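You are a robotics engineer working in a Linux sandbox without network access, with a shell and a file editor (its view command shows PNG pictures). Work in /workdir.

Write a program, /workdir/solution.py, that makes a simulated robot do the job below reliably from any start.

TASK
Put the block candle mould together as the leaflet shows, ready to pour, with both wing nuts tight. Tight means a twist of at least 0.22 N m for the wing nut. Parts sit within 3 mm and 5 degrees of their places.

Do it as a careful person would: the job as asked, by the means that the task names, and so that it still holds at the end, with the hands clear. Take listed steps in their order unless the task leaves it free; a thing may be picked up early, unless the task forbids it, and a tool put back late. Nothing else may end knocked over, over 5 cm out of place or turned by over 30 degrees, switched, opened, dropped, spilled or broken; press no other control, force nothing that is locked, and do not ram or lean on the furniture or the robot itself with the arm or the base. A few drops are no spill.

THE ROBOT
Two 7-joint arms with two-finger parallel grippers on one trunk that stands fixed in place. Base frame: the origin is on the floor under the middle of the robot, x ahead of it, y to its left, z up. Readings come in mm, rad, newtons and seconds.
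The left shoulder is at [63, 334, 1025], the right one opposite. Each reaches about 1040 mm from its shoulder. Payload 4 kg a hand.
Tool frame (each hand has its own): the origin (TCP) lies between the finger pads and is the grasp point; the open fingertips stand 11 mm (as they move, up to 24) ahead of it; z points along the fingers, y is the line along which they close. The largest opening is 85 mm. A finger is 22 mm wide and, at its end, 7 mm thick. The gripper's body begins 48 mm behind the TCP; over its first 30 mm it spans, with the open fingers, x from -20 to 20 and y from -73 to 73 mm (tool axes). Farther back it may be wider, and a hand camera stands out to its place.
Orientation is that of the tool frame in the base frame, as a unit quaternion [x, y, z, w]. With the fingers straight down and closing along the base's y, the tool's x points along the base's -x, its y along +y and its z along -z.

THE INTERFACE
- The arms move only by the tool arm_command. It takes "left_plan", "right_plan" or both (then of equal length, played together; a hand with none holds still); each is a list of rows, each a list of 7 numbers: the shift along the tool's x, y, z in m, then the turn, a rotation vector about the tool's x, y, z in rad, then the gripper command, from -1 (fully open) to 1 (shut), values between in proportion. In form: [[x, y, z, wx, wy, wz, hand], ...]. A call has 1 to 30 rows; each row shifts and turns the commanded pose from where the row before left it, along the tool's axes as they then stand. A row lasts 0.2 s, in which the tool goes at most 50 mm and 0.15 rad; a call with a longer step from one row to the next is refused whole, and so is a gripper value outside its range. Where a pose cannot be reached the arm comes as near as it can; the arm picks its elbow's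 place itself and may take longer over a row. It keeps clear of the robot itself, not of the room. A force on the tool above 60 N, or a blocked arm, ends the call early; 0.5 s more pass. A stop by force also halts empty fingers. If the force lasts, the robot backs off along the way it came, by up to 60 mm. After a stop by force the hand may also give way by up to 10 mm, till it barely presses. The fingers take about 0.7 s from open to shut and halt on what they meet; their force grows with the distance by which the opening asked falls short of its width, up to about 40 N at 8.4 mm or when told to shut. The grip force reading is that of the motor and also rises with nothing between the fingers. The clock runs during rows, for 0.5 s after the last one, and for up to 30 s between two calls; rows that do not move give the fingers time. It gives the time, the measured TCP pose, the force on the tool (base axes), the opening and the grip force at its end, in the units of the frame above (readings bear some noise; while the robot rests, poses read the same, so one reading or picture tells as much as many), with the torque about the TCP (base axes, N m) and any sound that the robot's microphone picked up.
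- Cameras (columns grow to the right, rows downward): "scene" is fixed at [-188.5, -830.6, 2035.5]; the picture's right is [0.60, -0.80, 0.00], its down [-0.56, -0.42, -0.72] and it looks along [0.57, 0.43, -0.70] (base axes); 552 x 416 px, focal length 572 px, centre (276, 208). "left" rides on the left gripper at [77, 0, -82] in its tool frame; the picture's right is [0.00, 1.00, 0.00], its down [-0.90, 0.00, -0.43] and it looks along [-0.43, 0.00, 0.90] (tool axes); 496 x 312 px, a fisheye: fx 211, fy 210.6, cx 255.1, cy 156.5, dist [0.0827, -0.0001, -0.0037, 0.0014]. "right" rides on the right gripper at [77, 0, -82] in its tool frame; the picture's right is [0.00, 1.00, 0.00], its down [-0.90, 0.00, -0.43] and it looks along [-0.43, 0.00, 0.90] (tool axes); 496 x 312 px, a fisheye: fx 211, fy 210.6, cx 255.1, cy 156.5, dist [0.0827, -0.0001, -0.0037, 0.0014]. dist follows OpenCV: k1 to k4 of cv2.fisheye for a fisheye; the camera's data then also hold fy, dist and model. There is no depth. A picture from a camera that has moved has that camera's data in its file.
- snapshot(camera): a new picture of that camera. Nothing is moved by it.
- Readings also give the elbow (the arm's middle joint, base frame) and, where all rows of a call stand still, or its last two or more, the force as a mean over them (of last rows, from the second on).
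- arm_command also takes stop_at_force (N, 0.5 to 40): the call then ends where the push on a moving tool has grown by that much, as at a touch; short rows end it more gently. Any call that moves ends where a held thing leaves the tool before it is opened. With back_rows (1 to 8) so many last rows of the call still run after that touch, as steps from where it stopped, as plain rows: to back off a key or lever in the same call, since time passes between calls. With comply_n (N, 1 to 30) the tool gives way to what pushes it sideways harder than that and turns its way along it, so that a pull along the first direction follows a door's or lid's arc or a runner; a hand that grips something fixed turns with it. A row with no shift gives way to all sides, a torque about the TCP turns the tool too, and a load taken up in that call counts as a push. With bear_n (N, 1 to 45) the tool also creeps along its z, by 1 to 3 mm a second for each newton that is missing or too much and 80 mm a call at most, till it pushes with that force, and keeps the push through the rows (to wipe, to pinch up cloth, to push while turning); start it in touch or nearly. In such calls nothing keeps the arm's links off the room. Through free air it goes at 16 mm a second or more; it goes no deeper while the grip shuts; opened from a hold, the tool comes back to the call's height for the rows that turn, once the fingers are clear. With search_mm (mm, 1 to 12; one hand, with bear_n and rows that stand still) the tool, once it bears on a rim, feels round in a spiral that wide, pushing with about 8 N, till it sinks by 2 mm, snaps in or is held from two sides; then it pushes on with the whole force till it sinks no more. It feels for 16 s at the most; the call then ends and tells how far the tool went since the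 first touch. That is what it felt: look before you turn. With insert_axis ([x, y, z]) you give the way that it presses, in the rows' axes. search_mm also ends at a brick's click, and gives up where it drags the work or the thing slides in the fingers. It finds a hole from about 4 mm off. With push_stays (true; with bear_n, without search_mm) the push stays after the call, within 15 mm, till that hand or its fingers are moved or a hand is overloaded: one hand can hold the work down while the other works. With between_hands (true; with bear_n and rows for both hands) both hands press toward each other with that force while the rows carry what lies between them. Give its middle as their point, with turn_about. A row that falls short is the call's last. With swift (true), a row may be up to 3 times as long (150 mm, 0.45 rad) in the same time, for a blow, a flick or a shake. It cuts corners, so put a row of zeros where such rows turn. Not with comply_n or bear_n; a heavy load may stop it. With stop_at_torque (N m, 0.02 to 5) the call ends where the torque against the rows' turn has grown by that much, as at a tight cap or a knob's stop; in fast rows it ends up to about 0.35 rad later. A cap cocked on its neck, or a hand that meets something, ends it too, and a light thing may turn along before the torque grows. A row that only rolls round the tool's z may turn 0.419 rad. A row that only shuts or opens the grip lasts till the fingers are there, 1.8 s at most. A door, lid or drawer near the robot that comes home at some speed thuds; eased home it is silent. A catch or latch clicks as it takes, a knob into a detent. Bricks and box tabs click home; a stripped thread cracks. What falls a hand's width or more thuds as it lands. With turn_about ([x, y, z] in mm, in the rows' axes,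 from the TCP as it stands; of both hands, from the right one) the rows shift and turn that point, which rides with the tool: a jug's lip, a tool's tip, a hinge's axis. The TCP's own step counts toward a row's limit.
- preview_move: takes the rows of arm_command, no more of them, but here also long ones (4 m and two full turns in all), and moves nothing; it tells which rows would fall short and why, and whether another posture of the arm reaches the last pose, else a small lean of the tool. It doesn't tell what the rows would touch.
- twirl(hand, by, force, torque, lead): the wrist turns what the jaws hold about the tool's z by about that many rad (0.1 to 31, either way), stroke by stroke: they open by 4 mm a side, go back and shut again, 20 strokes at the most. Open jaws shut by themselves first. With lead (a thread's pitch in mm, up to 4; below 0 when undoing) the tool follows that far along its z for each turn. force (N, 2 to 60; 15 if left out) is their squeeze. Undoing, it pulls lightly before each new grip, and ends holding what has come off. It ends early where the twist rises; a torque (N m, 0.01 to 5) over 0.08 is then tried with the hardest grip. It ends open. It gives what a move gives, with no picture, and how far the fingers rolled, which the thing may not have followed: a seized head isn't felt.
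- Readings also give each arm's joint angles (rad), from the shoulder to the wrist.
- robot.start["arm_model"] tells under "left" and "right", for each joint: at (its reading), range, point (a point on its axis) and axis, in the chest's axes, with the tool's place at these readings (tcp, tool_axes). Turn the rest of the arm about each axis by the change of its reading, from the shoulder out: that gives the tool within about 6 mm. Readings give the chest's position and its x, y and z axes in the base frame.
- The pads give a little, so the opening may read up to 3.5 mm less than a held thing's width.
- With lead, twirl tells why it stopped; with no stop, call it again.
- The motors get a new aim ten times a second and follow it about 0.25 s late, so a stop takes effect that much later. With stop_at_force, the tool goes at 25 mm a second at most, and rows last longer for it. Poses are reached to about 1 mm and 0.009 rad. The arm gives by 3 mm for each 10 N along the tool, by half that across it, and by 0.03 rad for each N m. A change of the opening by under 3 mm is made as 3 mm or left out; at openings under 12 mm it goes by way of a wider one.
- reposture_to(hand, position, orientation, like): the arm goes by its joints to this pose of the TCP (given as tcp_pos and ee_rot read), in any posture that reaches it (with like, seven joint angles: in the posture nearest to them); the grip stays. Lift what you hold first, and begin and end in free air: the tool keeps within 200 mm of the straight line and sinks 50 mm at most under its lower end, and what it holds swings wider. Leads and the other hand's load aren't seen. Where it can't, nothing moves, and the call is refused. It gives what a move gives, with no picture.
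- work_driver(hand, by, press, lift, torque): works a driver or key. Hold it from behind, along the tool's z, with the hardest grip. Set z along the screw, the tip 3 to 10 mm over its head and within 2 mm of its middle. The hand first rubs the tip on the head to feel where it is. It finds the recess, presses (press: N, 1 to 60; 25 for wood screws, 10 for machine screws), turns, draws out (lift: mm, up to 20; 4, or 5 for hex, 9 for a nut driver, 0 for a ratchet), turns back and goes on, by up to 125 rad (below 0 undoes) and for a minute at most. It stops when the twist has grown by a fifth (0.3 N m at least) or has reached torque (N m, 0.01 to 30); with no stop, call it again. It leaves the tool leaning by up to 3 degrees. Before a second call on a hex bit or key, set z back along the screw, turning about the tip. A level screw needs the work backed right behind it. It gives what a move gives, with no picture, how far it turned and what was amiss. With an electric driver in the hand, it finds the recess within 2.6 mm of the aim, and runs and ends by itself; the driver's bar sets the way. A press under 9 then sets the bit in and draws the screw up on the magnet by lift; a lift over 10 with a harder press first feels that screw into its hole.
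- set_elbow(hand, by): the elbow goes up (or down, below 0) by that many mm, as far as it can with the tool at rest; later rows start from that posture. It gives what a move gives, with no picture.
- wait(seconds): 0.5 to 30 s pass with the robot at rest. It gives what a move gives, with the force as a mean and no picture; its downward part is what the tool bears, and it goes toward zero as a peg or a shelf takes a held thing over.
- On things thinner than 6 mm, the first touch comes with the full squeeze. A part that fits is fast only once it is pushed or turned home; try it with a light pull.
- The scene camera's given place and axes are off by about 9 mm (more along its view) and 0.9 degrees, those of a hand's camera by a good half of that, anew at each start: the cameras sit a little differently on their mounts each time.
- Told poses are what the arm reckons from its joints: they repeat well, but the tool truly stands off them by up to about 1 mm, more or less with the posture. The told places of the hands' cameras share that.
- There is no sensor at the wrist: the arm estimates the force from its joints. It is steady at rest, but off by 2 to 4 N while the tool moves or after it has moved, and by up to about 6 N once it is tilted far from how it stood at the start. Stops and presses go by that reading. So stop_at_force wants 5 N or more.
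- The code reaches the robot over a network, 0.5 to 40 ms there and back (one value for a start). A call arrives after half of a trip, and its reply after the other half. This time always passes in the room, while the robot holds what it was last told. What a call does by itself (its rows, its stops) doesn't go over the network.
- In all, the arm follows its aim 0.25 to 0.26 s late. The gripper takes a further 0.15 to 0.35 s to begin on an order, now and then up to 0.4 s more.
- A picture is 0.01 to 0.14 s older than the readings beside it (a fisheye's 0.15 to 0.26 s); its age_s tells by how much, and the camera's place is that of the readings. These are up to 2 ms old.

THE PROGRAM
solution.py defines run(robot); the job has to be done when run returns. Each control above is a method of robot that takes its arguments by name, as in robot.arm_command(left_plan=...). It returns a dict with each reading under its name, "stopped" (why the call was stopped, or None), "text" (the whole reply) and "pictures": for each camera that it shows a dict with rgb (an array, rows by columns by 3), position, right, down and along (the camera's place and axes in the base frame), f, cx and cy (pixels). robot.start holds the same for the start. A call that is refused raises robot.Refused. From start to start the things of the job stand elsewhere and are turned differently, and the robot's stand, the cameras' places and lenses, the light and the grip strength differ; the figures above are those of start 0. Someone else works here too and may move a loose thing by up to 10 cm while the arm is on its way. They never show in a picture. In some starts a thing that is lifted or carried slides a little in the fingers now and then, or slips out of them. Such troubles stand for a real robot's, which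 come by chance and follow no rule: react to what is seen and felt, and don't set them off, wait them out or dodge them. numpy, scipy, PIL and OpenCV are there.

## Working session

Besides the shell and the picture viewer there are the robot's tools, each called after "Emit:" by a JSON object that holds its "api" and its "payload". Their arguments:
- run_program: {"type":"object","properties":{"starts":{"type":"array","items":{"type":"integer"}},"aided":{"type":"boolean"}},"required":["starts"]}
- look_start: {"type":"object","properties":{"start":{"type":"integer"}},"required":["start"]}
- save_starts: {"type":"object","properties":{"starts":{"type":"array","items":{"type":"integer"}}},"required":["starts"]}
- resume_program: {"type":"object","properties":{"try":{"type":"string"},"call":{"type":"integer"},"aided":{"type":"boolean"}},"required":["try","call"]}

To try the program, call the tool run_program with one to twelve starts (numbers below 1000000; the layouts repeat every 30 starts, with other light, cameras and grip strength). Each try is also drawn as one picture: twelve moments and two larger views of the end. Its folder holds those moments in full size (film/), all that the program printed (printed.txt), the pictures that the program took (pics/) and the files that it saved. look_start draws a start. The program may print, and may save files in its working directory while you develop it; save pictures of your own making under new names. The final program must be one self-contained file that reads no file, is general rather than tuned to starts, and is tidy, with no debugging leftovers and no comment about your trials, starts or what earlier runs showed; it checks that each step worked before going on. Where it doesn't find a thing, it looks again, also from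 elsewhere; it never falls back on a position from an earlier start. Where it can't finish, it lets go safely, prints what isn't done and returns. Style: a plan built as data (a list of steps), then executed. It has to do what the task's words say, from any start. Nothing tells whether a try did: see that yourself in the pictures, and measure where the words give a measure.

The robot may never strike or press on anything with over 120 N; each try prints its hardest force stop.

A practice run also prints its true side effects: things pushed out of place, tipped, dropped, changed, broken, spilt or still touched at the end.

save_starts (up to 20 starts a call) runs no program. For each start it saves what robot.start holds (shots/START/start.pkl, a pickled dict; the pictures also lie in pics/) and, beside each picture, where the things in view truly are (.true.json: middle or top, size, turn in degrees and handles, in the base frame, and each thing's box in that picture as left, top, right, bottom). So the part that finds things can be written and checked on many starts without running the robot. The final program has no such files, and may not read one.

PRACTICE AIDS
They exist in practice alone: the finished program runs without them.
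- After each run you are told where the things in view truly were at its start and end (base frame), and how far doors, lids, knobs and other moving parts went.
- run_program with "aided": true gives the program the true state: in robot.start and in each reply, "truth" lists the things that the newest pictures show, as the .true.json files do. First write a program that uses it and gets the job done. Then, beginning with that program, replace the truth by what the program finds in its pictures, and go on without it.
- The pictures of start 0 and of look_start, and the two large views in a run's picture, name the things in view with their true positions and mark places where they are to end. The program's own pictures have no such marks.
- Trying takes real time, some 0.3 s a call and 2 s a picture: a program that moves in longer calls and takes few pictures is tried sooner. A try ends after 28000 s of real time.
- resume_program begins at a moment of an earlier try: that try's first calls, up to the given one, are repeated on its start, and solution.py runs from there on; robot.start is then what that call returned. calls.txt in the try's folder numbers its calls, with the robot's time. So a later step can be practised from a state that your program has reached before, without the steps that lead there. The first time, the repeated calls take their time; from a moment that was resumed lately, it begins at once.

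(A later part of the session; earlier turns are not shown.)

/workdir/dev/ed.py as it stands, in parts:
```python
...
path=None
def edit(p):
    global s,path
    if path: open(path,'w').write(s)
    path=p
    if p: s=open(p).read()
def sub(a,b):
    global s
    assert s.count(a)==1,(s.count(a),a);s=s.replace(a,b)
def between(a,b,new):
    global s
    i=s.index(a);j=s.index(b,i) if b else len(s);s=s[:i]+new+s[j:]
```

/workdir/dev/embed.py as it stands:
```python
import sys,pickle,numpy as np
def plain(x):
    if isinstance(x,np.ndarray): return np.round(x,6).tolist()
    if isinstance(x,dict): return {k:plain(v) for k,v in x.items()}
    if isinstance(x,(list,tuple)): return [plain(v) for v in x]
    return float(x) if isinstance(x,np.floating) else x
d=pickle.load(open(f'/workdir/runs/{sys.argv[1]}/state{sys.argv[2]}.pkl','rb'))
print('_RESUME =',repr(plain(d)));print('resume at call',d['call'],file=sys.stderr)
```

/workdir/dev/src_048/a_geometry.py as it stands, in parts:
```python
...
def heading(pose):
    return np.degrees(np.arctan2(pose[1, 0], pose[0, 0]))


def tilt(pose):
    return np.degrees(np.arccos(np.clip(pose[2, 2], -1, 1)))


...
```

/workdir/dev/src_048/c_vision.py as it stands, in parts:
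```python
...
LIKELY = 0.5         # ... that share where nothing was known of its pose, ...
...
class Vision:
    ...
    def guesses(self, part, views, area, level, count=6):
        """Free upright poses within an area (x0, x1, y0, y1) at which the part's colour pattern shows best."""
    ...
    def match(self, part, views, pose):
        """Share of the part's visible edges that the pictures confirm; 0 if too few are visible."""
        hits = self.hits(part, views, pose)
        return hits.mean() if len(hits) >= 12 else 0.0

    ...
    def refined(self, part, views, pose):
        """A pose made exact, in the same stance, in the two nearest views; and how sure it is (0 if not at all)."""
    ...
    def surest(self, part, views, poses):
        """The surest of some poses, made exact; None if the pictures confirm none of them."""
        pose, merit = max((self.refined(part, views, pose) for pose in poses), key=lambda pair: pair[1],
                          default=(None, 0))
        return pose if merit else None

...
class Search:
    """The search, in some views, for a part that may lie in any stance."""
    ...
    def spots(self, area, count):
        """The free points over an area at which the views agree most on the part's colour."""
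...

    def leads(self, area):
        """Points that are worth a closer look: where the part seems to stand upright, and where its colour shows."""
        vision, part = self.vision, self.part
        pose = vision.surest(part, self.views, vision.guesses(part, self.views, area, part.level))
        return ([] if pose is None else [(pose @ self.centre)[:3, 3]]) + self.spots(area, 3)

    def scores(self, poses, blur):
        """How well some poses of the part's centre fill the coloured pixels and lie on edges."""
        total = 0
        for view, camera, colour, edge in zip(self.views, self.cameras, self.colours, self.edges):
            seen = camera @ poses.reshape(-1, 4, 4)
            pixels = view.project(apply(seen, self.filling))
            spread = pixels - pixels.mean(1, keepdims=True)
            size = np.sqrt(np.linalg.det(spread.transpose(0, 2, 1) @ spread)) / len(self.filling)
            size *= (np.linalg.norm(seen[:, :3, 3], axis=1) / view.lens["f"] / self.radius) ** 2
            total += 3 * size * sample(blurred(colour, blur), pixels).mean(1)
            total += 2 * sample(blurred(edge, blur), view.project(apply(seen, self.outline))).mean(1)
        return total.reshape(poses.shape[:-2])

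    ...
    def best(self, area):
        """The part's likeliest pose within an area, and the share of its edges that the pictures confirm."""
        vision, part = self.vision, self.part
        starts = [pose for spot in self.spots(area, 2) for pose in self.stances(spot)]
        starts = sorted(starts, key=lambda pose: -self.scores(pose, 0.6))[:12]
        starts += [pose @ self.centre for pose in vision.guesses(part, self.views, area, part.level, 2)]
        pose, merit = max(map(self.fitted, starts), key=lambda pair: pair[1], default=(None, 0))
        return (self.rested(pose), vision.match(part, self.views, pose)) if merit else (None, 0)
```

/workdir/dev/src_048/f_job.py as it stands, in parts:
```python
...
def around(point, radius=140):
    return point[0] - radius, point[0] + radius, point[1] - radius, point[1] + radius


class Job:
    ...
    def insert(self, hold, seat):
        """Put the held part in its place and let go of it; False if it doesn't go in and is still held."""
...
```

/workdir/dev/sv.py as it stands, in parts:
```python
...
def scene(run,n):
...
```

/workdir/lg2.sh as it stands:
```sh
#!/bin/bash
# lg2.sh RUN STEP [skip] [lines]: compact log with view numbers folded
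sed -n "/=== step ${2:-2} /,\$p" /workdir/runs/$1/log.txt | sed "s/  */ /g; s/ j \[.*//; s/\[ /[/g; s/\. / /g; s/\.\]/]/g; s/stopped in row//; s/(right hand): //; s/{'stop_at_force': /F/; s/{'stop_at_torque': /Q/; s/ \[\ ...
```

```bash
cd /workdir && cat dev/sv.py; cat dev/ed.py; grep -n "" runs/050_start141/log.txt | tail -60 | cut -c1-220
```

```text
"""show saved views with overlays: sv.py run n1 n2 ... [-p names] [-f zoom] [-s w,h] [-raw]"""
import sys;sys.path.insert(0,'/workdir/dev')
from off import *
def scene(run,n):
    v=loadview(f'/workdir/runs/{run}/v{int(n):03d}.pkl');K=kit();parts=[]
    for name,pose,held,sh in v.d['parts']:
        p=[k for k in K if k.name==name][0];K.remove(p);p.pose,p.held=pose,held
        tints=tuple(t and globals()[t] for t in sh['tints']) if 'tints' in sh else p.shape.tints
        if 'tints' not in sh and name=='base':
            left=[q[0] for q in v.d['parts']]
            for st in PLAN[2:]:
                if len(st)>2 and len(tints)<len(sh['solids']): tints+=[k for k in kit() if k.name==st[2]][0].shape.tints
        if 'tints' in sh or name!='pin': p.shape=replace(p.shape,edges=sh['edges'],solids=sh['solids'],tints=tints[:len(sh['solids'])])
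        parts.append(p)
    V=Vision(parts);V.mount=v.d['mount'];return V,v
if __name__=='__main__':
    a=sys.argv[1:];opt={}
    for k in ('-p','-f','-s','-c','-n'):
        if k in a: i=a.index(k);opt[k]=a[i+1];del a[i:i+2]
    raw='-raw' in a;a=[x for x in a if x!='-raw'];ims=[];run=a[0]
    for n in a[1:]:
        if '_' in n: run=n;continue
        V,v=scene(run,n);f=float(opt.get('-f',1));size=eval(opt.get('-s','496,312'))
        items=[(p,p.pose) for nm in opt.get('-p','').split(',') if nm for p in V.parts if p.name.startswith(nm) and p.pose is not None]
        items.sort(key=lambda i:(not i[0].held,np.hypot(*(i[1]-v.tool)[:2,3])))
        c=eval(opt['-c']) if '-c' in opt else None
        if items and c is None:
            px=V.pixels(v,*items[0],items[0][0].shape.edges);c=(px.min(0)+px.max(0))/2
        ims.append(draw(V,v,[] if raw else items,f,size,c if c is not None else (248,156),f'{run[-6:]}:{n}'))
    cv2.imwrite('/workdir/view/a.png',grid(ims,int(opt.get('-n',max(1,int(1500//ims[0].shape[1]))))))
"""tiny editor: edit(path); sub(a,b); between(a,b,new); edit(None) saves"""
path=None
def edit(p):
    global s,path
    if path: open(path,'w').write(s)
    path=p
    if p: s=open(p).read()
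def sub(a,b):
    global s
    assert s.count(a)==1,(s.count(a),a);s=s.replace(a,b)
def between(a,b,new):
    global s
    i=s.index(a);j=s.index(b,i) if b else len(s);s=s[:i]+new+s[j:]
311:     >aim bridge w24 at(0, 0) lean0 c3.8  [call 371 t570.8]
312:       view 66 call 374 [ 654.2 -240.7 1083.4] j [ 0.4  0.9  1.   0.6 -0.7  1.9 -1.4]
313:       >sight_load   [call 374 t575.9]
314:         load True [ 654.3  -240.95 1057.03  -88.61    0.12] m0.84 inhand [-0.29 -0.05 26.37] TRUE [ 654. -240. 1057.  -89.] tilt 0
315:       >sight_base  [call 374 t575.9]
316:         base True [ 653.72 -239.79  900.    -88.33    0.  ] m0.97 TRUE [ 653. -240.  900.  -89.] tilt 0
317:       INJECT bridge moved [ 86. 211. 133.]
318:       !! Slipped injected
319:     = True
320:   >seated bridge w24 at(0, 0) lean0 c3.8  [call 379 t581.5]
321:     >gap bridge w24 at(0, 0) lean0 c3.8  [call 380 t582.5]
322:       view 67 call 385 [ 596.  -356.2 1070.6] j [-0.5  0.5 -0.   1.4 -0.8  1.3  1.8]
323:       view 68 call 388 [ 563.8 -145.  1070.9] j [ 1.5  0.8  1.3  1.5 -0.   1.1 -1.2]
324:       gap 17.2 [-0.43 -0.29 12.41  3.08  3.44 -0.08] [ 653.97 -239.24 1022.41  -88.62    4.62] m0.60 TRUE [ 651. -241. 1014.  -87.] tilt 12
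325:     = False
326:   view 69 call 392 [ 614.2 -239.4 1145.3] j [ 0.6  0.3  0.6  1.3 -0.1  1.1 -0. ]
327:   >update bridge  [call 392 t600.3]
328:     >locate bridge  [call 392 t600.3]
329:       at [ 651.41 -239.09 1022.41  -85.93    4.62] TRUE [ 651. -241. 1014.  -87.] tilt 12
330:     = False
331:   >make_room   [call 392 t600.3]
332:     >take bridge w24 at(0, 0) lean3 c3.2 [call 392 t600.3]
333:       view 70 call 395 [ 650.5 -239.6 1068.3] j [ 0.2  0.7  0.2  0.8 -0.1  1.6  1.5]
334:       >update bridge  [call 395 t604.7]
335:         >locate bridge  [call 395 t604.7]
336:           at [ 651.4  -241.35 1022.41  -86.07    4.62] TRUE [ 651. -241. 1014.  -87.] tilt 12
337:         = False
338:       view 71 call 400 [ 650.  -242.1 1075.1] j [ 0.2  0.7  0.2  0.8 -0.1  1.6  1.6]
339:       = True [ 651.35 -240.81 1022.41  -86.59    4.62] w 24.4 TRUE [ 651. -241. 1014.  -87.] tilt 12
340:     >set_down   [call 403 t612.8]
341:     >locate bridge [call 408 t629.5]
342:       view 72 call 412 [ 493.3  -46.  1144.7] j [ 1.3  0.4  0.7  1.2  0.1  1.4 -1. ]
343:       view 73 call 415 [ 550.1 -114.5 1145.6] j [ 0.7  0.2  0.4  1.4 -0.1  1.1  0.1]
344:       view 74 call 418 [ 561.3 -201.6 1144.4] j [ 0.   0.3  0.1  1.2 -0.4  1.4  1.2]
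345:       view 75 call 421 [ 700.3 -186.8 1070.3] j [-0.2  0.7 -0.1  1.  -0.7  1.4  1.6]
346:       view 76 call 424 [ 634.8   11.  1069.8] j [ 1.3  1.1  1.5  1.  -0.5  1.3 -0.9]
347:       view 77 call 427 [ 699.3  -59.6 1090.8] j [ 0.9  0.8  1.   0.9 -0.6  1.3 -0.1]
348:       search bridge m0.58 [743. -60.] [723.4 -17.4 916.7] tilt 74 [([606.0, -90.0, 905.0], 0)]
349:       view 78 call 430 [ 455.9  -96.2 1070.4] j [ 0.3  0.4  0.4  1.7 -0.9  1.4  2.1]
350:       view 79 call 433 [ 306.8   57.4 1069.8] j [ 1.5  0.4 -0.   1.6  0.8  1.4 -2. ]
351:       view 80 call 436 [ 395.2   32.  1089.7] j [ 0.8  0.3 -0.3  1.5  0.5  1.2 -1.3]
352:       search bridge m0.59 [435.  32.] [485.8   5.8 896.9] tilt 80 [([606.0, -90.0, 905.0], 0)]
353:       view 81 call 439 [ 700.3 -247.1 1071. ] j [-0.7  1.  -1.3  1.   0.4  1.2  1. ]
354:       view 82 call 442 [ 670.1  -42.5 1070.8] j [ 1.   0.8  0.5  0.9  0.4  1.3 -1.4]
355:       view 83 call 445 [ 699.  -124.7 1090. ] j [ 0.4  0.6  0.1  1.   0.1  1.1 -0.4]
356:       search bridge m0.40 [ 771. -124.] [756.4 -88.5 990.9] tilt 69 [([606.0, -90.0, 905.0], 0)]
357:       view 84 call 448 [ 393.5 -342.4 1070.1] j [-1.6  0.4 -1.2  1.9 -0.4  1.2  1.8]
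358:       view 85 call 451 [ 333.7 -139.  1070.8] j [ 1.5  0.2  0.3  1.9  0.7  1.4 -2.1]
359:       view 86 call 454 [ 490.3 -169.5 1090.3] j [ 0.9  0.1  0.5  1.7  0.2  0.9 -0.5]
360:       search bridge m0.40 [ 435. -220.] [ 396.2 -182.9 1064.8] tilt 62 [([606.0, -90.0, 905.0], 0)]
361:       at [480.82   5.79 896.04 -87.24  80.35] TRUE [ 606.  -90.  900. -178.] tilt 0
362:   view 87 call 458 [ 440.2    5.4 1144.5] j [ 1.2  0.2  0.4  1.4  0.2  1.3 -0.9]
363:   >update bridge  [call 458 t711.4]
364:     >locate bridge  [call 458 t711.4]
365:       at [479.73   2.43 896.04 -88.62  80.35] TRUE [ 606.  -90.  900. -178.] tilt 0
366:     = False
367:   >make_room   [call 458 t711.4]
368:     !! Trouble there is no room to take the bridge
369:   !! Trouble there is no room to take the bridge
370: >withdraw [call 458 t711.4]
```

```bash
cd /workdir && sed -n 295,330p src/f_job.py; cat dev/footer.py
```

```text
                poses = [shift @ tool for shift in shifts]
                if all(reachable(pose) and vision.room(apply(pose, hand), but=part) > 2 for pose in poses) and all(
                        vision.room(apply(pose, hand), but=part if bears else None) > 1 for pose in ascent(tool, hand)):
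                    with part.supposed(shifts[-1] @ part.pose):
                        if onward([part]) or self.righting(part, onward) or self.turning(part, onward):
                            return tool, shifts[-1], bears
                    break
        return None

    def shove(self, tool, shift, bears):
        """Slide a part along with the shut fingertips, from behind or by bearing lightly on it."""
        arm = self.arm
        arm.grip(0)
        self.travel(tool)
        if self.descend(raised(tool, 25)):
            arm.move(raised(tool, -10 * bears), stride=2, stop_at_force=6)
            arm.move(shift @ arm.tool, stride=4, **{"bear_n" if bears else "stop_at_force": 8})
        self.rise()

    def make_room(self, parts, onward):
        """Move a part that can't go to the mould as it is to a free spot, in a stance that is nearer to that."""
        for part in parts:
            if hold := self.righting(part, onward) or self.turning(part, onward):
                if self.take(hold):
                    self.lift(hold)
                    self.set_down(hold.place, hold.grip.width + hold.grip.spare)
                    self.locate(part)
                return
            if way := self.shoving(part, onward):
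                self.shove(*way)
                self.locate(part)
                return
        raise Trouble(f"there is no room to take the {parts[0].name}")

    # ---- fitting



# ------------------------------------------------------------------ development only
import pickle, time, traceback, os
np.set_printoptions(suppress=True, precision=2, linewidth=250)
_L = open('log.txt', 'a'); _N = [0]; _J = [None]; _depth = [0]; _calls = [0]; _last = [{}]
def log(*a): print('  ' * _depth[0], *a, file=_L, flush=True)
def six(p): return np.r_[p[:3, 3], heading(p), tilt(p)]
def _wrap(cls, name, post=None):
    f = getattr(cls, name)
    def g(self, *a, **k):
        log(f'>{name}', *[x if isinstance(x, str) else x.name if isinstance(x, Part) else
            f'{x.part.name} w{x.grip.width} at{x.grip.at} lean{180 - tilt(x.tool):.0f} c{x.cost:.1f}' if isinstance(x, Hold) else '' for x in a], f'[call {_calls[0]} t{_last[0].get("clock")}]')
        _depth[0] += 1
        try:
            r = f(self, *a, **k)
            if post: post(self, r, *a)
            elif isinstance(r, (bool, np.bool_)): log('=', r)
            return r
        except Exception as e:
            log('!!', type(e).__name__, e); raise
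        finally: _depth[0] -= 1
    setattr(cls, name, g)
def true_near(name, pose):
    key = {'wide band': 'wide', 'narrow band': 'narrow'}.get(name, name)
    c = [t for t in _last[0].get('truth_', []) if key in t['name'] and 'yaw' in t]
    if not c: return ''
    t = min(c, key=lambda t: np.hypot(*(np.array(t['centre'][:2]) - (pose @ frame(14.25 * (name == 'half')))[:2, 3])))
    p = frame(*t['centre'][:2], t['foot_top_z'][0], t['yaw']) @ frame(-14.25 * (name == 'half'))
    return f'TRUE {six(p)[:4]} tilt {t["tilt"]}'
def _load(self, r, view, *a):
    p = self.load(); w = view.tool @ p.pose
    log('load', r, six(w), 'm%.2f' % self.vision.match(p, [view], p.pose), 'inhand', difference(np.eye(4), np.linalg.inv(p.pose))[:3], true_near(p.name, w))
_wrap(Job, 'sight_load', _load)
_wrap(Job, 'sight_base', lambda s, r, v: log('base', r, six(s.base.pose), 'm%.2f' % s.vision.match(s.base, [v], s.base.pose), true_near('base', s.base.pose)))
_wrap(Job, 'gap', lambda s, r, h, seat: log('gap %.1f' % r, difference(s.base.pose @ h.place, h.part.pose), six(h.part.pose), 'm%.2f' % _stat[0], true_near(h.part.name, h.part.pose)))
_stat = [0]; _mt = Vision.match
def _ma(self, *a):
    _stat[0] = _mt(self, *a); return _stat[0]
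Vision.match = _ma
_wrap(Job, 'locate', lambda s, r, p, *a: log('at', six(p.pose), true_near(p.name, p.pose)))
_wrap(Job, 'survey', lambda s, r: log('mount', difference(CAMERA, s.vision.mount)))
_wrap(Job, 'take', lambda s, r, h: log('=', r, six(h.part.pose), 'w', s.arm.width, true_near(h.part.name, h.part.pose)))
for _n in 'update set_down shove make_room aim lower insert put seated press press_seal press_half tighten draw_near withdraw'.split(): _wrap(Job, _n)
_lg = Job.let_go
def _letgo(self):
    if self.load(): log('>let_go', self.load().name, self.arm.loaded)
    return _lg(self)
Job.let_go = _letgo
_sf = Search.best
def _sfind(self, area):
    pose, m = _sf(self, area); p = self.part
    log('search', p.name, 'm%.2f' % m, np.round([(area[0] + area[1]) / 2, (area[2] + area[3]) / 2]), *([np.round(apply(pose, [p.shape.middle])[0], 1), 'tilt %.0f' % tilt(pose)] if m else []),
        [(t['centre'], t['tilt']) for t in _last[0].get('truth_', []) if p.name.split()[0] in t['name'] and 'yaw' in t])
    return pose, m
Search.best = _sfind
_td = Job.touch_down
def _touch(self, pose):
    a = self.load().pose
    try: _td(self, pose)
    finally:
        if self.load(): log('sunk %.1f' % (self.arm.tool @ (a - self.load().pose))[2, 3])
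Job.touch_down = _touch
_at = [0]; _rows = [0]; _looks = [0]; _INJECT = []; _due = [None]; _lift = Job.lift; _rng = [None]
def _lifted(self, hold):
    _lift(self, hold); _due[0] = None
    if _rng[0] is None: _rng[0] = np.random.default_rng(int(abs(self.base.pose[0, 3]) * 1000))
    if str(_at[0]) in _INJECT:
        _INJECT.remove(str(_at[0])); _due[0] = int(_rng[0].integers(6, 16))
    _looks[0] = _rows[0] = 0
    if f'{_at[0]}m' in _INJECT:
        _INJECT.remove(f'{_at[0]}m'); _looks[0] = int(_rng[0].integers(1, 3)); _rows[0] = int(_rng[0].integers(*((4, 11) if _looks[0] == 1 else (1, 7))))
Job.lift = _lifted
_wrap(Arm, 'reposture'); _wrap(Arm, 'wiggle', lambda s, r: log('z', s.tool[2, 3]))
_read, _play, _look, _match, _init = Arm.read, Arm.play, Arm.look, Vision.match, Job.__init__
def _rd(self, reply):
    _read(self, reply); t = _last[0].get('truth_', []); _last[0] = dict(reply, truth_=t)
Arm.read = _rd
def _pl(self, steps, **k):
    if _due[0] is not None and self.loaded:
        if len(steps) < _due[0] and (not k or _rows[0]): _due[0] -= len(steps)
        else:
            n, o, w, _due[0] = _due[0], self.opening, self.width, None
            if not k or _rows[0]: _play(self, steps[:n], **k)
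            log('INJECT', _J[0].load().name, 'moved', np.round((self.tool @ _J[0].load().pose - _J[0].origin)[:3, 3]))
            self.loaded = 0
            for self.opening in (min(w + 12, 85), o):
                try: _play(self, [np.zeros(6)])
                except Slipped: pass
            raise Slipped('injected')
    try: return _play(self, steps, **k)
    finally:
        d = _last[0]; sound = [l for l in d['text'].split('\n') if 'sound' in l or 'hear' in l]
        if k and (d['stopped'] or len(steps) < 0 or 'stop_at_torque' in k) or d['stopped'] or sound:
            log('play', k, np.round(self.tool[:3, 3], 1), 'yaw%.0f' % tool_yaw(self.tool), 'f', d['right_force'], 'T', self.torque, 'w', self.width, (d['stopped'] or '')[:40], sound, *(['SLIP', _J[0].load().name, 'moved', np.round((self.tool @ _J[0].load().pose - _J[0].origin)[:3, 3])] if _J[0] and _J[0].load() and 'left the' in (d['stopped'] or '') else []))
Arm.play = _pl
class _Robot:
    def __init__(s, r): s._r = r; s.start = r.start; s.Refused = r.Refused
    def __getattr__(s, n):
        def f(**k):
            _calls[0] += 1; d = getattr(s._r, n)(**k)
            if n == 'snapshot': _last[0]['truth_'] = d.get('truth') or []; s.pic = d
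            return d
        return f
def _lk(self):
    if _looks[0] and self.loaded:
        _looks[0] -= 1
        if not _looks[0]: _due[0] = _rows[0]
    v = _look(self); j = _J[0]; d = self.robot.pic; _N[0] += 1
    pickle.dump(dict(pic=d['pictures']['right'], p=v.tool[:3, 3], R=v.tool[:3, :3], w=self.width, truth=d.get('truth'),
                     mount=j.vision.mount, parts=[(p.name, p.pose, p.held, dict(edges=p.shape.edges, solids=p.shape.solids, tints=[t and t.__name__ for t in p.shape.tints])) for p in j.vision.parts]),
                open(f'v{_N[0]:03d}.pkl', 'wb'))
    log(f'view {_N[0]} call {_calls[0]}', np.round(v.tool[:3, 3], 1), 'j', np.round(_last[0]['right_joint angles'], 1))
    return v
Arm.look = _lk
def _state(j):
    b = j.base.shape
    return dict(mount=j.vision.mount, parts=[(p.name, p.pose) for p in j.vision.parts], filled=j.filled, opening=j.arm.opening,
                shape=dict(edges=b.edges, solids=b.solids, inside=b.inside, outside=b.outside, contrast=b.contrast), paint=b.paint.__name__, tints=[t and t.__name__ for t in b.tints])
def _restore(j, d):
    K = kit(); parts = []
    for name, pose in d['parts']:
        p = [k for k in K if k.name == name][0]; K.remove(p); p.pose = None if pose is None else np.array(pose); parts.append(p)
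    j.vision.parts = parts; j.base = parts[0]; j.vision.mount = np.array(d['mount'])
    j.filled = [np.array(v) for v in d['filled']]; j.arm.opening = d['opening']
    if 'shape' in d: j.base.shape = replace(j.base.shape, paint=globals()[d['paint']], tints=tuple(t and globals()[t] for t in d.get('tints', [None])), **{k: np.array(v) if k != 'contrast' else v for k, v in d['shape'].items()})
_RESUME = None; _EXP = None; _STOP = 99; _ONLY = None
def _in(self, robot):
    _init(self, robot); _J[0] = self
    if _RESUME: _restore(self, _RESUME); _calls[0] = _RESUME['call']
Job.__init__ = _in
def _step(i, f):
    def g(job, *a):
        if _RESUME and i < _RESUME['step'] or i >= _STOP or _ONLY and i > 1 and i not in _ONLY: return
        pickle.dump(dict(_state(job), step=i, call=_calls[0]), open(f'state{i}.pkl', 'wb'))
        _at[0] = i; log(f'=== step {i} call {_calls[0]} t{_last[0].get("clock")}')
        if _EXP:
            _EXP(job); raise SystemExit
        try: f(job, *a)
        except Trouble as e:
            if not _ONLY or i < 2: raise
            print('FAILED', i, e); log('FAILED', i, e); job.let_go()
    return g
PLAN0 = PLAN
PLAN = [(s[0], _step(i, getattr(Job, s[1].__name__)), *[replace(a, finish=getattr(Job, a.finish.__name__)) if isinstance(a, Seat) and a.finish else a for a in s[2:]]) for i, s in enumerate(PLAN)]
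def tru(job, *names):
    job.arm.look()
    for t in _last[0].get('truth_', []):
        if any(n in t['name'] for n in names) and 'yaw' in t: log('TRUE', t['name'], t['centre'], t['yaw'], 'tilt', t['tilt'], t['foot_top_z'])
    log('tool', np.round(job.arm.tool[:3, 3], 1), 'f', _last[0]['right_force'], 'w', job.arm.width)
_run = run
def run(robot):
    try: _run(_Robot(robot))
    except SystemExit: pass
    except Exception: log(traceback.format_exc()); print(traceback.format_exc()[-600:])
```

```bash
cd /workdir && export OMP_NUM_THREADS=1 OPENBLAS_NUM_THREADS=1 && PYTHONPATH=dev python3 - <<'E'
import ed
ed.edit('src/c_vision.py')
ed.between('''    def leads(self, area):''','''    def scores(self''','''    def leads(self, area):
        """Points that are worth a closer look: where the part seems to be still, or upright, and its colour shows."""
        vision, part = self.vision, self.part
        upright = vision.surest(part, self.views, vision.guesses(part, self.views, area, part.level))
        poses = [pose for pose in (upright, self.unmoved()) if pose is not None]
        return [(pose @ self.centre)[:3, 3] for pose in poses] + self.spots(area, 3)

    def unmoved(self):
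        """The part's last known pose, made exact, if its edges still show there, whatever its colour; else None."""
        if self.part.pose is None:
            return None
        pose = self.vision.refined(self.part, self.views, self.part.pose)[0]
        return pose if self.vision.match(self.part, self.views, pose) > LIKELY else None

''')
ed.sub('''        starts += [pose @ self.centre for pose in vision.guesses(part, self.views, area, part.level, 2)]
''','''        plain = [*vision.guesses(part, self.views, area, part.level, 2), self.unmoved()]
        starts += [pose @ self.centre for pose in plain if pose is not None]
''')
ed.edit(None)
E
./build.sh; cat dev/off.py | head -30
cat > dev/t43.py <<'E'
import sys;sys.path.insert(0,'/workdir/dev')
from sv import *
run='050_start141'
V,_=scene(run,72);p=[p for p in V.parts if p.name=='bridge'][0]
for ns in ((72,73,74),(75,76,77),(78,79,80)):
    vs=[scene(run,n)[1] for n in ns]
    S=Search(V,p,vs);u=S.unmoved()
    print(ns,None if u is None else (np.round(u[:3,3],1),V.match(p,vs,u)),[np.round(l) for l in S.leads(around(p.pose[:2,3],170))])
    pose,m=S.best(around(p.pose[:2,3],45));print('  best',np.round(pose[:3,3],1),round(heading(pose)),round(tilt(pose)),m)
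E
python3 dev/t43.py
```

```text
1792 solution.py
"""offline access to the program's modules"""
import glob,pickle,sys,types,numpy as np,cv2
np.set_printoptions(suppress=True,precision=2,linewidth=200)
code=''.join(open(f).read() for f in sorted(glob.glob('/workdir/src/[a-y]_*.py')))
S=types.ModuleType('sol');sys.modules['sol']=S;exec(compile(code,'sol','exec'),S.__dict__)
globals().update({k:v for k,v in S.__dict__.items() if not k.startswith('__')})
def loadview(f):
    d=pickle.load(open(f,'rb'));T=np.eye(4);T[:3,:3]=d['R'];T[:3,3]=d['p'];v=View(d['pic'],T,d['w']);v.truth=d.get('truth');v.name=f;v.d=d;return v
def gam(im,g=.75): return (255*(np.clip(im,0,255)/255.)**g).astype(np.uint8)
def grid(ims,n):
    ims=list(ims)
    while len(ims)%n: ims.append(np.zeros_like(ims[0]))
    return np.vstack([np.hstack(ims[i:i+n]) for i in range(0,len(ims),n)])
def draw(V,v,items,f=4,size=(100,100),centre=None,txt=''):
    """items: (part,pose) pairs"""
    im=gam(cv2.resize(v.image[...,::-1],None,fx=f,fy=f,interpolation=cv2.INTER_CUBIC));c=None
    for k,(part,pose) in enumerate(items):
        P,n=V.visible_edges(v,part,pose);uv=v.project(apply(V.from_camera(v,part,pose),P))
        if c is None: a=v.project(apply(V.from_camera(v,part,pose),part.shape.edges[:,:3]));c=(a.min(0)+a.max(0))/2
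        for p in uv: cv2.circle(im,tuple(np.int32(np.round(((p+.5)*f-.5)*16))),18,[(0,255,0),(0,0,255),(255,0,255),(255,255,0)][k%4],-1,cv2.LINE_AA,4)
    if centre is not None: c=centre
    x=int(np.clip(c[0]-size[0]/2,0,496-size[0]));y=int(np.clip(c[1]-size[1]/2,0,312-size[1]))
    im=im[int(y*f):int(y*f)+int(size[1]*f),int(x*f):int(x*f)+int(size[0]*f)].copy();cv2.putText(im,txt,(4,16),0,.5,(0,255,255),1,cv2.LINE_AA);return im

def tpose(t):
    n=t['name'];P=frame(t['centre'][0],t['centre'][1],t['foot_top_z'][0],t['yaw'])
    if 'half' in n: P=P@frame(-14.25)
    if 'leaflet' in n: P=P@frame(0,-96)
    return P
def truths(views):
(72, 73, 74) (array([607. , -89.6, 900. ]), np.float32(0.67354363)) [array([743., -60., 921.]), array([607., -90., 905.]), array([ 435.,   32., 1045.]), array([ 771., -124., 1045.]), array([ 435., -220., 1025.])]
  best [606.9 -89.4 900. ] -178 0 0.67037535
(75, 76, 77) (array([606.1, -90.1, 900. ]), np.float32(0.72724265)) [array([606., -90., 905.]), array([ 723.,  -20., 1000.]), array([727., -56., 915.]), array([ 771., -136.,  905.])]
  best [606.1 -90.  900. ] -178 0 0.730263
(78, 79, 80) (array([607.4, -90.5, 900. ]), np.float32(0.87805146)) [array([608., -90., 905.]), array([543., -84., 905.]), array([535., -52., 995.]), array([471., -28., 930.])]
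  best [607.2 -90.9 900. ] -178 0 0.91242915
```

```bash
cd /workdir && PYTHONPATH=dev python3 - <<'E'
import ed
ed.edit('src/c_vision.py')
ed.sub('''where the part seems to be still, or upright, and its colour shows."""''','''where the part seems to be unmoved, or upright, or its colour shows."""''')
ed.sub('(upright, self.unmoved())','(self.unmoved(), upright)')
ed.edit(None)
E
awk 'length>120' src/*.py; cat build.sh; head -12 runs/050_start141/log.txt | cut -c1-150; grep -n INJECT runs/050_start141/log.txt
```

```text
#!/bin/bash
# ./build.sh [debug [RUN STEP [experiment.py]]]   (env STOP=n: skip steps from n on)
cd /workdir; cat src/[a-y]_*.py > solution.py
[ "$1" = debug ] && cat dev/footer.py >> solution.py
[ -n "$2" ] && python3 dev/embed.py $2 $3 >> solution.py
[ -n "$4" ] && cat $4 >> solution.py
[ -n "$STOP" ] && echo "_STOP = $STOP" >> solution.py
[ -n "$ONLY" ] && echo "_ONLY = [$ONLY]" >> solution.py
[ -n "$INJECT" ] && echo "_INJECT += '$INJECT'.split(',')" >> solution.py
python3 -m py_compile solution.py && wc -l solution.py
 === step 0 call 0 t0.0
 >reposture  [call 1 t1.4]
 >reposture  [call 3 t7.6]
 === step 1 call 4 t15.6
 >survey [call 4 t15.6]
   view 1 call 7 [ 560.5 -508.2 1144.8] j [-0.4  0.2  0.   1.4 -0.2  1.2  0.5]
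   view 2 call 10 [ 560.7 -349.6 1145.5] j [-0.1  0.1 -0.1  1.5 -0.   1.1  0. ]
   view 3 call 13 [ 559.5 -191.8 1145. ] j [ 0.2  0.2 -0.2  1.4  0.2  1.1 -0.4]
   view 4 call 16 [ 560.   -30.3 1145. ] j [ 0.5  0.4 -0.3  1.1  0.4  1.3 -0.8]
   view 5 call 19 [ 560.   130.  1145.1] j [ 0.8  0.8 -0.2  0.5  0.5  1.6 -0.9]
   view 6 call 22 [ 647.3 -245.7 1080. ] j [-0.3  0.7 -0.7  0.9  0.2  1.5  1. ]
   view 7 call 25 [ 624.9 -255.6 1084.6] j [-0.7  0.4 -0.8  1.6 -0.2  0.6  0.7]
187:       INJECT wide band moved [ 103. -160.   92.]
289:       INJECT narrow band moved [  79. -346.  112.]
317:       INJECT bridge moved [ 86. 211. 133.]
```

```bash
cd /workdir && INJECT=8m ./build.sh debug
```

```text
1948 solution.py
```

Emit:
{"api": "run_program", "payload": {"starts": [141,140], "aided": true}}

```text
start 141: the program ran to its end; ended at 1155 s after 719 calls; force stops 0; side effects: none; picture: runs/051_start141/film.png
truly, at the start (base frame, mm): mould base middle [653.0, -240.0, 967.0], turned -89.0 degrees; mould seal middle [536.0, -177.0, 906.0], turned -83.0 degrees; mould half middle [640.0, 21.0, 945.0], turned -76.0 degrees; mould half middle [642.0, 152.0, 945.0], turned 99.0 degrees; wide clamp band middle [550.0, -80.0, 907.0], turned -77.0 degrees; narrow clamp band middle [574.0, 105.0, 907.0], turned -85.0 degrees; mould bridge middle [566.0, -450.0, 921.0], turned -88.0 degrees; wick pin middle [704.0, -395.0, 968.0], turned -88.0 degrees; filling funnel middle [708.0, -484.0, 963.0], turned -88.0 degrees; wing nut middle [630.0, -402.0, 918.0], turned -96.0 degrees; wing nut middle [633.0, -492.0, 918.0], turned -80.0 degrees; fittings rack middle [636.0, -447.0, 922.0], turned -88.0 degrees; leaflet middle [810.0, 85.0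, 1033.0], turned -85.0 degrees
truly, at the end (base frame, mm): mould base middle [653.0, -240.0, 967.0], turned -89.0 degrees; mould seal middle [654.0, -240.0, 922.0], turned -88.0 degrees; mould half middle [654.0, -254.0, 965.0], turned -88.0 degrees; mould half middle [653.0, -226.0, 965.0], turned 92.0 degrees; wide clamp band middle [654.0, -240.0, 955.0], turned -88.0 degrees; narrow clamp band middle [654.0, -240.0, 989.0], turned -88.0 degrees; mould bridge middle [654.0, -239.0, 1015.0], turned -89.0 degrees; wick pin middle [654.0, -240.0, 980.0], turned -84.0 degrees; filling funnel middle [654.0, -252.0, 1040.0], turned -86.0 degrees; wing nut middle [652.0, -182.0, 1031.0], turned 172.0 degrees; wing nut middle [655.0, -298.0, 1031.0], turned -38.0 degrees; fittings rack middle [636.0, -447.0, 922.0], turned -88.0 degrees
truly, parts that move: top black chest drawer slides from 0 (shut) to 353 (open) mm: 0 at the start, 0 to 0 on the way, 0 at the end; second black chest drawer slides from 0 (shut) to 353 (open) mm: 0 at the start, 0 to 0 on the way, 0 at the end
The mould is ready to pour.

start 140: the program ran to its end; ended at 1049 s after 662 calls; force stops 0; side effects: none; picture: runs/051_start140/film.png
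truly, at the start (base frame, mm): mould base middle [622.0, -227.0, 967.0], turned -77.0 degrees; mould seal middle [677.0, -28.0, 906.0], turned -86.0 degrees; mould half middle [671.0, 50.0, 945.0], turned -110.0 degrees; mould half middle [639.0, 150.0, 945.0], turned 68.0 degrees; wide clamp band middle [560.0, -18.0, 907.0], turned -100.0 degrees; narrow clamp band middle [536.0, 126.0, 907.0], turned -76.0 degrees; mould bridge middle [570.0, -477.0, 921.0], turned -101.0 degrees; wick pin middle [717.0, -456.0, 968.0], turned -101.0 degrees; filling funnel middle [700.0, -544.0, 963.0], turned -101.0 degrees; wing nut middle [643.0, -445.0, 918.0], turned -109.0 degrees; wing nut middle [625.0, -534.0, 918.0], turned -93.0 degrees
truly, at the end (base frame, mm): mould base middle [622.0, -227.0, 967.0], turned -77.0 degrees; mould seal middle [622.0, -227.0, 922.0], turned -78.0 degrees; mould half middle [624.0, -240.0, 965.0], turned -78.0 degrees; mould half middle [618.0, -213.0, 965.0], turned 102.0 degrees; wide clamp band middle [621.0, -226.0, 955.0], turned -78.0 degrees; narrow clamp band middle [621.0, -226.0, 989.0], turned -78.0 degrees; mould bridge middle [621.0, -227.0, 1015.0], turned -77.0 degrees; wick pin middle [621.0, -227.0, 980.0], turned -89.0 degrees; filling funnel middle [624.0, -239.0, 1040.0], turned -59.0 degrees; wing nut middle [634.0, -283.0, 1031.0], turned 149.0 degrees; wing nut middle [609.0, -170.0, 1031.0], turned -27.0 degrees; fittings rack middle [638.0, -490.0, 922.0], turned -101.0 degrees
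truly, parts that move: top black chest drawer slides from 0 (shut) to 353 (open) mm: 0 at the start, 0 to 0 on the way, 0 at the end; second black chest drawer slides from 0 (shut) to 353 (open) mm: 0 at the start, 0 to 0 on the way, 0 at the end
The mould is ready to pour.
```

```bash
cd /workdir && for s in 141 140; do echo == $s; ./lg2.sh 051_start$s 8 0 45 | grep -v 'view ' | cut -c1-170; done; ./build.sh; rm -rf dev/src_052; cp -r src dev/src_052; cp solution.py dev/solution_052.py; awk 'length>120' solution.py; grep -nE 'open\(|pickle|truth|INJECT|start[0-9]' solution.py
```

```text
== 141
 === step 8 call 267 t420.3
 >put bridge
 >take bridge w24 at(0, 0) lean0 c3.8
 v48 >locate bridge
 at [566.98 -450.04 916 -87.52 0 ] TRUE [566 -450 916 -88] tilt 0
 v49 = True [566.69 -450.18 916 -87.66 0 ] w 24.0 TRUE [566 -450 916 -88] tilt 0
 >aim bridge w24 at(0, 0) lean0 c3.8
 v50 load True [653.8 -239.44 1056.69 -88.78 0.26] m0.87 inhand [0.02 -0.09 26.21] TRUE [653 -239 1056 -89] tilt 0
 v51 load True [654.11 -239.22 1043.61 -88.24 0.01] m0.82 inhand [-0.13 -0.11 25.99] TRUE [653 -239 1043 -88] tilt 0
 >lower bridge w24 at(0, 0) lean0 c3.8
 INJECT bridge moved [87 211 119]
 !! Slipped injected
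 >seated bridge w24 at(0, 0) lean0 c3.8
 >gap bridge w24 at(0, 0) lean0 c3.8
 v52 v53 gap 22.4 [-0.2 0.82 21.45 1.2 -0.61 -0.28] [654.86 -239.3 1031.45 -88.58 1.34] m0.71 TRUE [653 -238 1033 -88] tilt 0
 v54 >locate bridge
 at [652.86 -238.15 1031.45 -88.32 1.34] TRUE [653 -238 1033 -88] tilt 0
 >make_room
 >take bridge w24 at(0, 0) lean0 c2.7
 v55 >locate bridge
 at [653.32 -238.85 1031.45 -88.46 1.34] TRUE [653 -238 1033 -88] tilt 0
 v56 = True [653.52 -239.08 1031.45 -88.12 1.34] w 24.0 TRUE [653 -238 1033 -88] tilt 0
 >set_down
 >locate bridge
 v57 v58 v59 v60 v61 v62 search bridge m0.74 [606 -91] [606.3 -90 905 ] tilt 0 [([606.0, -91.0, 905.0], 0)]
 at [606.28 -89.95 900 -177.7 0 ] TRUE [606 -91 900 -178] tilt 0
 >take bridge w24 at(0, 0) lean0 c2.3
 v63 >locate bridge
 v64 v65 v66 v67 v68 v69 search bridge m0.73 [602 -91] [606.3 -90 905 ] tilt 0 [([606.0, -91.0, 905.0], 0)]
 at [606.32 -90.05 900 -177.75 0 ] TRUE [606 -91 900 -178] tilt 0
 v70 = True [606.14 -90.36 900 -177.78 0 ] w 24.0 TRUE [606 -91 900 -178] tilt 0
 >aim bridge w24 at(0, 0) lean0 c2.3
 v71 load True [652.47 -238.74 1055.7 -88.28 0.32] m0.83 inhand [1.14 -0.01 25.81] TRUE [652 -240 1055 -88] tilt 0
 v72 load True [654.01 -239.55 1043.59 -88.3 0.21] m0.92 inhand [1.18 0 25.61] TRUE [654 -241 1042 -88] tilt 0
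 >lower bridge w24 at(0, 0) lean0 c2.3
 play F6} [653.7 -240.9 1044.3] yaw91 w 24.0  13 the forc
 >wiggle
 play {'bear_n': 8, 'search_mm': 2, 'insert_axis': [0.007016863074158122, 0.004332532901546891, 0.9999659958174854]} [654.2 -239.2 1036.7] yaw91 w 24.0  3 it sank a
 z 1036.7
 >seated bridge w24 at(0, 0) lean0 c2.3
 >gap bridge w24 at(0, 0) lean0 c2.3
 v73 v74 gap 1.3 [-0.53 0.46 0.8 0.45 0.15 -0.01] [654.79 -239 1010.8 -88.53 0.47] m0.86 TRUE [654 -239 1010 -89] tilt 0
 === step 9 call 393 t604.2
 >put nut
 >take nut w14 at(0, 0) lean35 c3.8
== 140
 === step 8 call 272 t417.6
 >put bridge
 >take bridge w24 at(0, 0) lean0 c3.9
 v47 >locate bridge
 at [570.21 -477.46 916 -101.24 0 ] TRUE [570 -477 916 -101] tilt 0
 v48 = True [570.33 -477.56 916 -101.34 0 ] w 23.9 TRUE [570 -477 916 -101] tilt 0
 >aim bridge w24 at(0, 0) lean0 c3.9
 v49 load True [622.43 -228.07 1055.17 -77.45 0.16] m0.80 inhand [-0.98 0.12 25.63] TRUE [622 -227 1054 -77] tilt 0
 v50 load True [622.34 -225.47 1043.59 -77.47 0.16] m0.85 inhand [-1.08 0.13 25.21] TRUE [622 -225 1042 -77] tilt 0
 >lower bridge w24 at(0, 0) lean0 c3.9
 INJECT bridge moved [52 252 119]
 !! Slipped injected
 >seated bridge w24 at(0, 0) lean0 c3.9
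 >gap bridge w24 at(0, 0) lean0 c3.9
 v51 v52 gap 1.2 [0.01 -0.54 0.55 1.27 -0.19 0.07] [621.89 -226.96 1010.55 -77.33 1.28] m0.88 TRUE [621 -227 1010 -77] tilt 0
 === step 9 call 305 t464.0
 >put nut
 >take nut w14 at(0, 0) lean35 c2.5
 v53 >locate nut
 at [625.64 -532.24 908 -93.52 0 ] TRUE [625 -534 908 -93] tilt 0
 v54 = True [625.07 -533.24 908 -93.47 0 ] w 14.0 TRUE [625 -534 908 -93] tilt 0
 >aim nut w14 at(0, 0) lean35 c2.5
 v55 load True [610.97 -170.48 1056.08 12.35 0.47] m0.73 inhand [-8 0.06 26.67] TRUE [611 -170 1056 13] tilt 0
 v56 load True [609.02 -171.25 1043.17 12.95 0.1 ] m0.80 inhand [-8.09 0.12 26.24] TRUE [609 -171 1042 13] tilt 0
 >lower nut w14 at(0, 0) lean35 c2.5
 >seated nut w14 at(0, 0) lean35 c2.5
 >gap nut w14 at(0, 0) lean35 c2.5
 v57 v58 gap 6.7 [-0.1 0.59 6.64 0.15 0.24 -0.04] [608.89 -170.04 1026.64 12.82 0.28] m0.68 TRUE [609 -170 1026 13] tilt 0
 >tighten nut w14 at(0, 0) lean35 c2.5
 play Q0.45} [609.8 -170.3 1046.1] yaw-7 w 14.4  12 the torq
 play Q0.45} [608.8 -170.6 1046.7] yaw-52 w 14.8  6 the torqu
 >gap nut w14 at(0, 0) lean35 c2.5
 v59 v60 gap 1.0 [-0.11 0.57 0.77 -0.4 -0.67 141.7 ] [608.62 -169.94 1020.77 154.56 0.6 ] m0.70 TRUE [609 -170 1020 -27] tilt 0
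 === step 10 call 431 t684.4
 >put nut
 >take nut w14 at(0, 0) lean35 c5.8
 v61 >locate nut
 at [642.96 -444.88 908 71.08 0 ] TRUE [643 -445 908 -109] tilt 0
 v62 = True [642.09 -444.8 908 70.52 0 ] w 14.8 TRUE [642 -445 908 -109] tilt 0
 >aim nut w14 at(0, 0) lean35 c5.8
 v63 load True [634.72 -283.49 1055.01 12.84 0.12] m0.87 inhand [-7.51 1.58 28.17] TRUE [635 -283 1055 -167] tilt 0
 v64 load True [634.04 -282.14 1042.8 12.84 0.35] m0.83 inhand [-7.5 1.61 27.72] TRUE [634 -282 1042 -168] tilt 0
 >lower nut w14 at(0, 0) lean35 c5.8
 play F6} [625.7 -283.3 1054.3] yaw1 w 14.0  6 
 >seated nut w14 at(0, 0) lean35 c5.8
1792 solution.py
```

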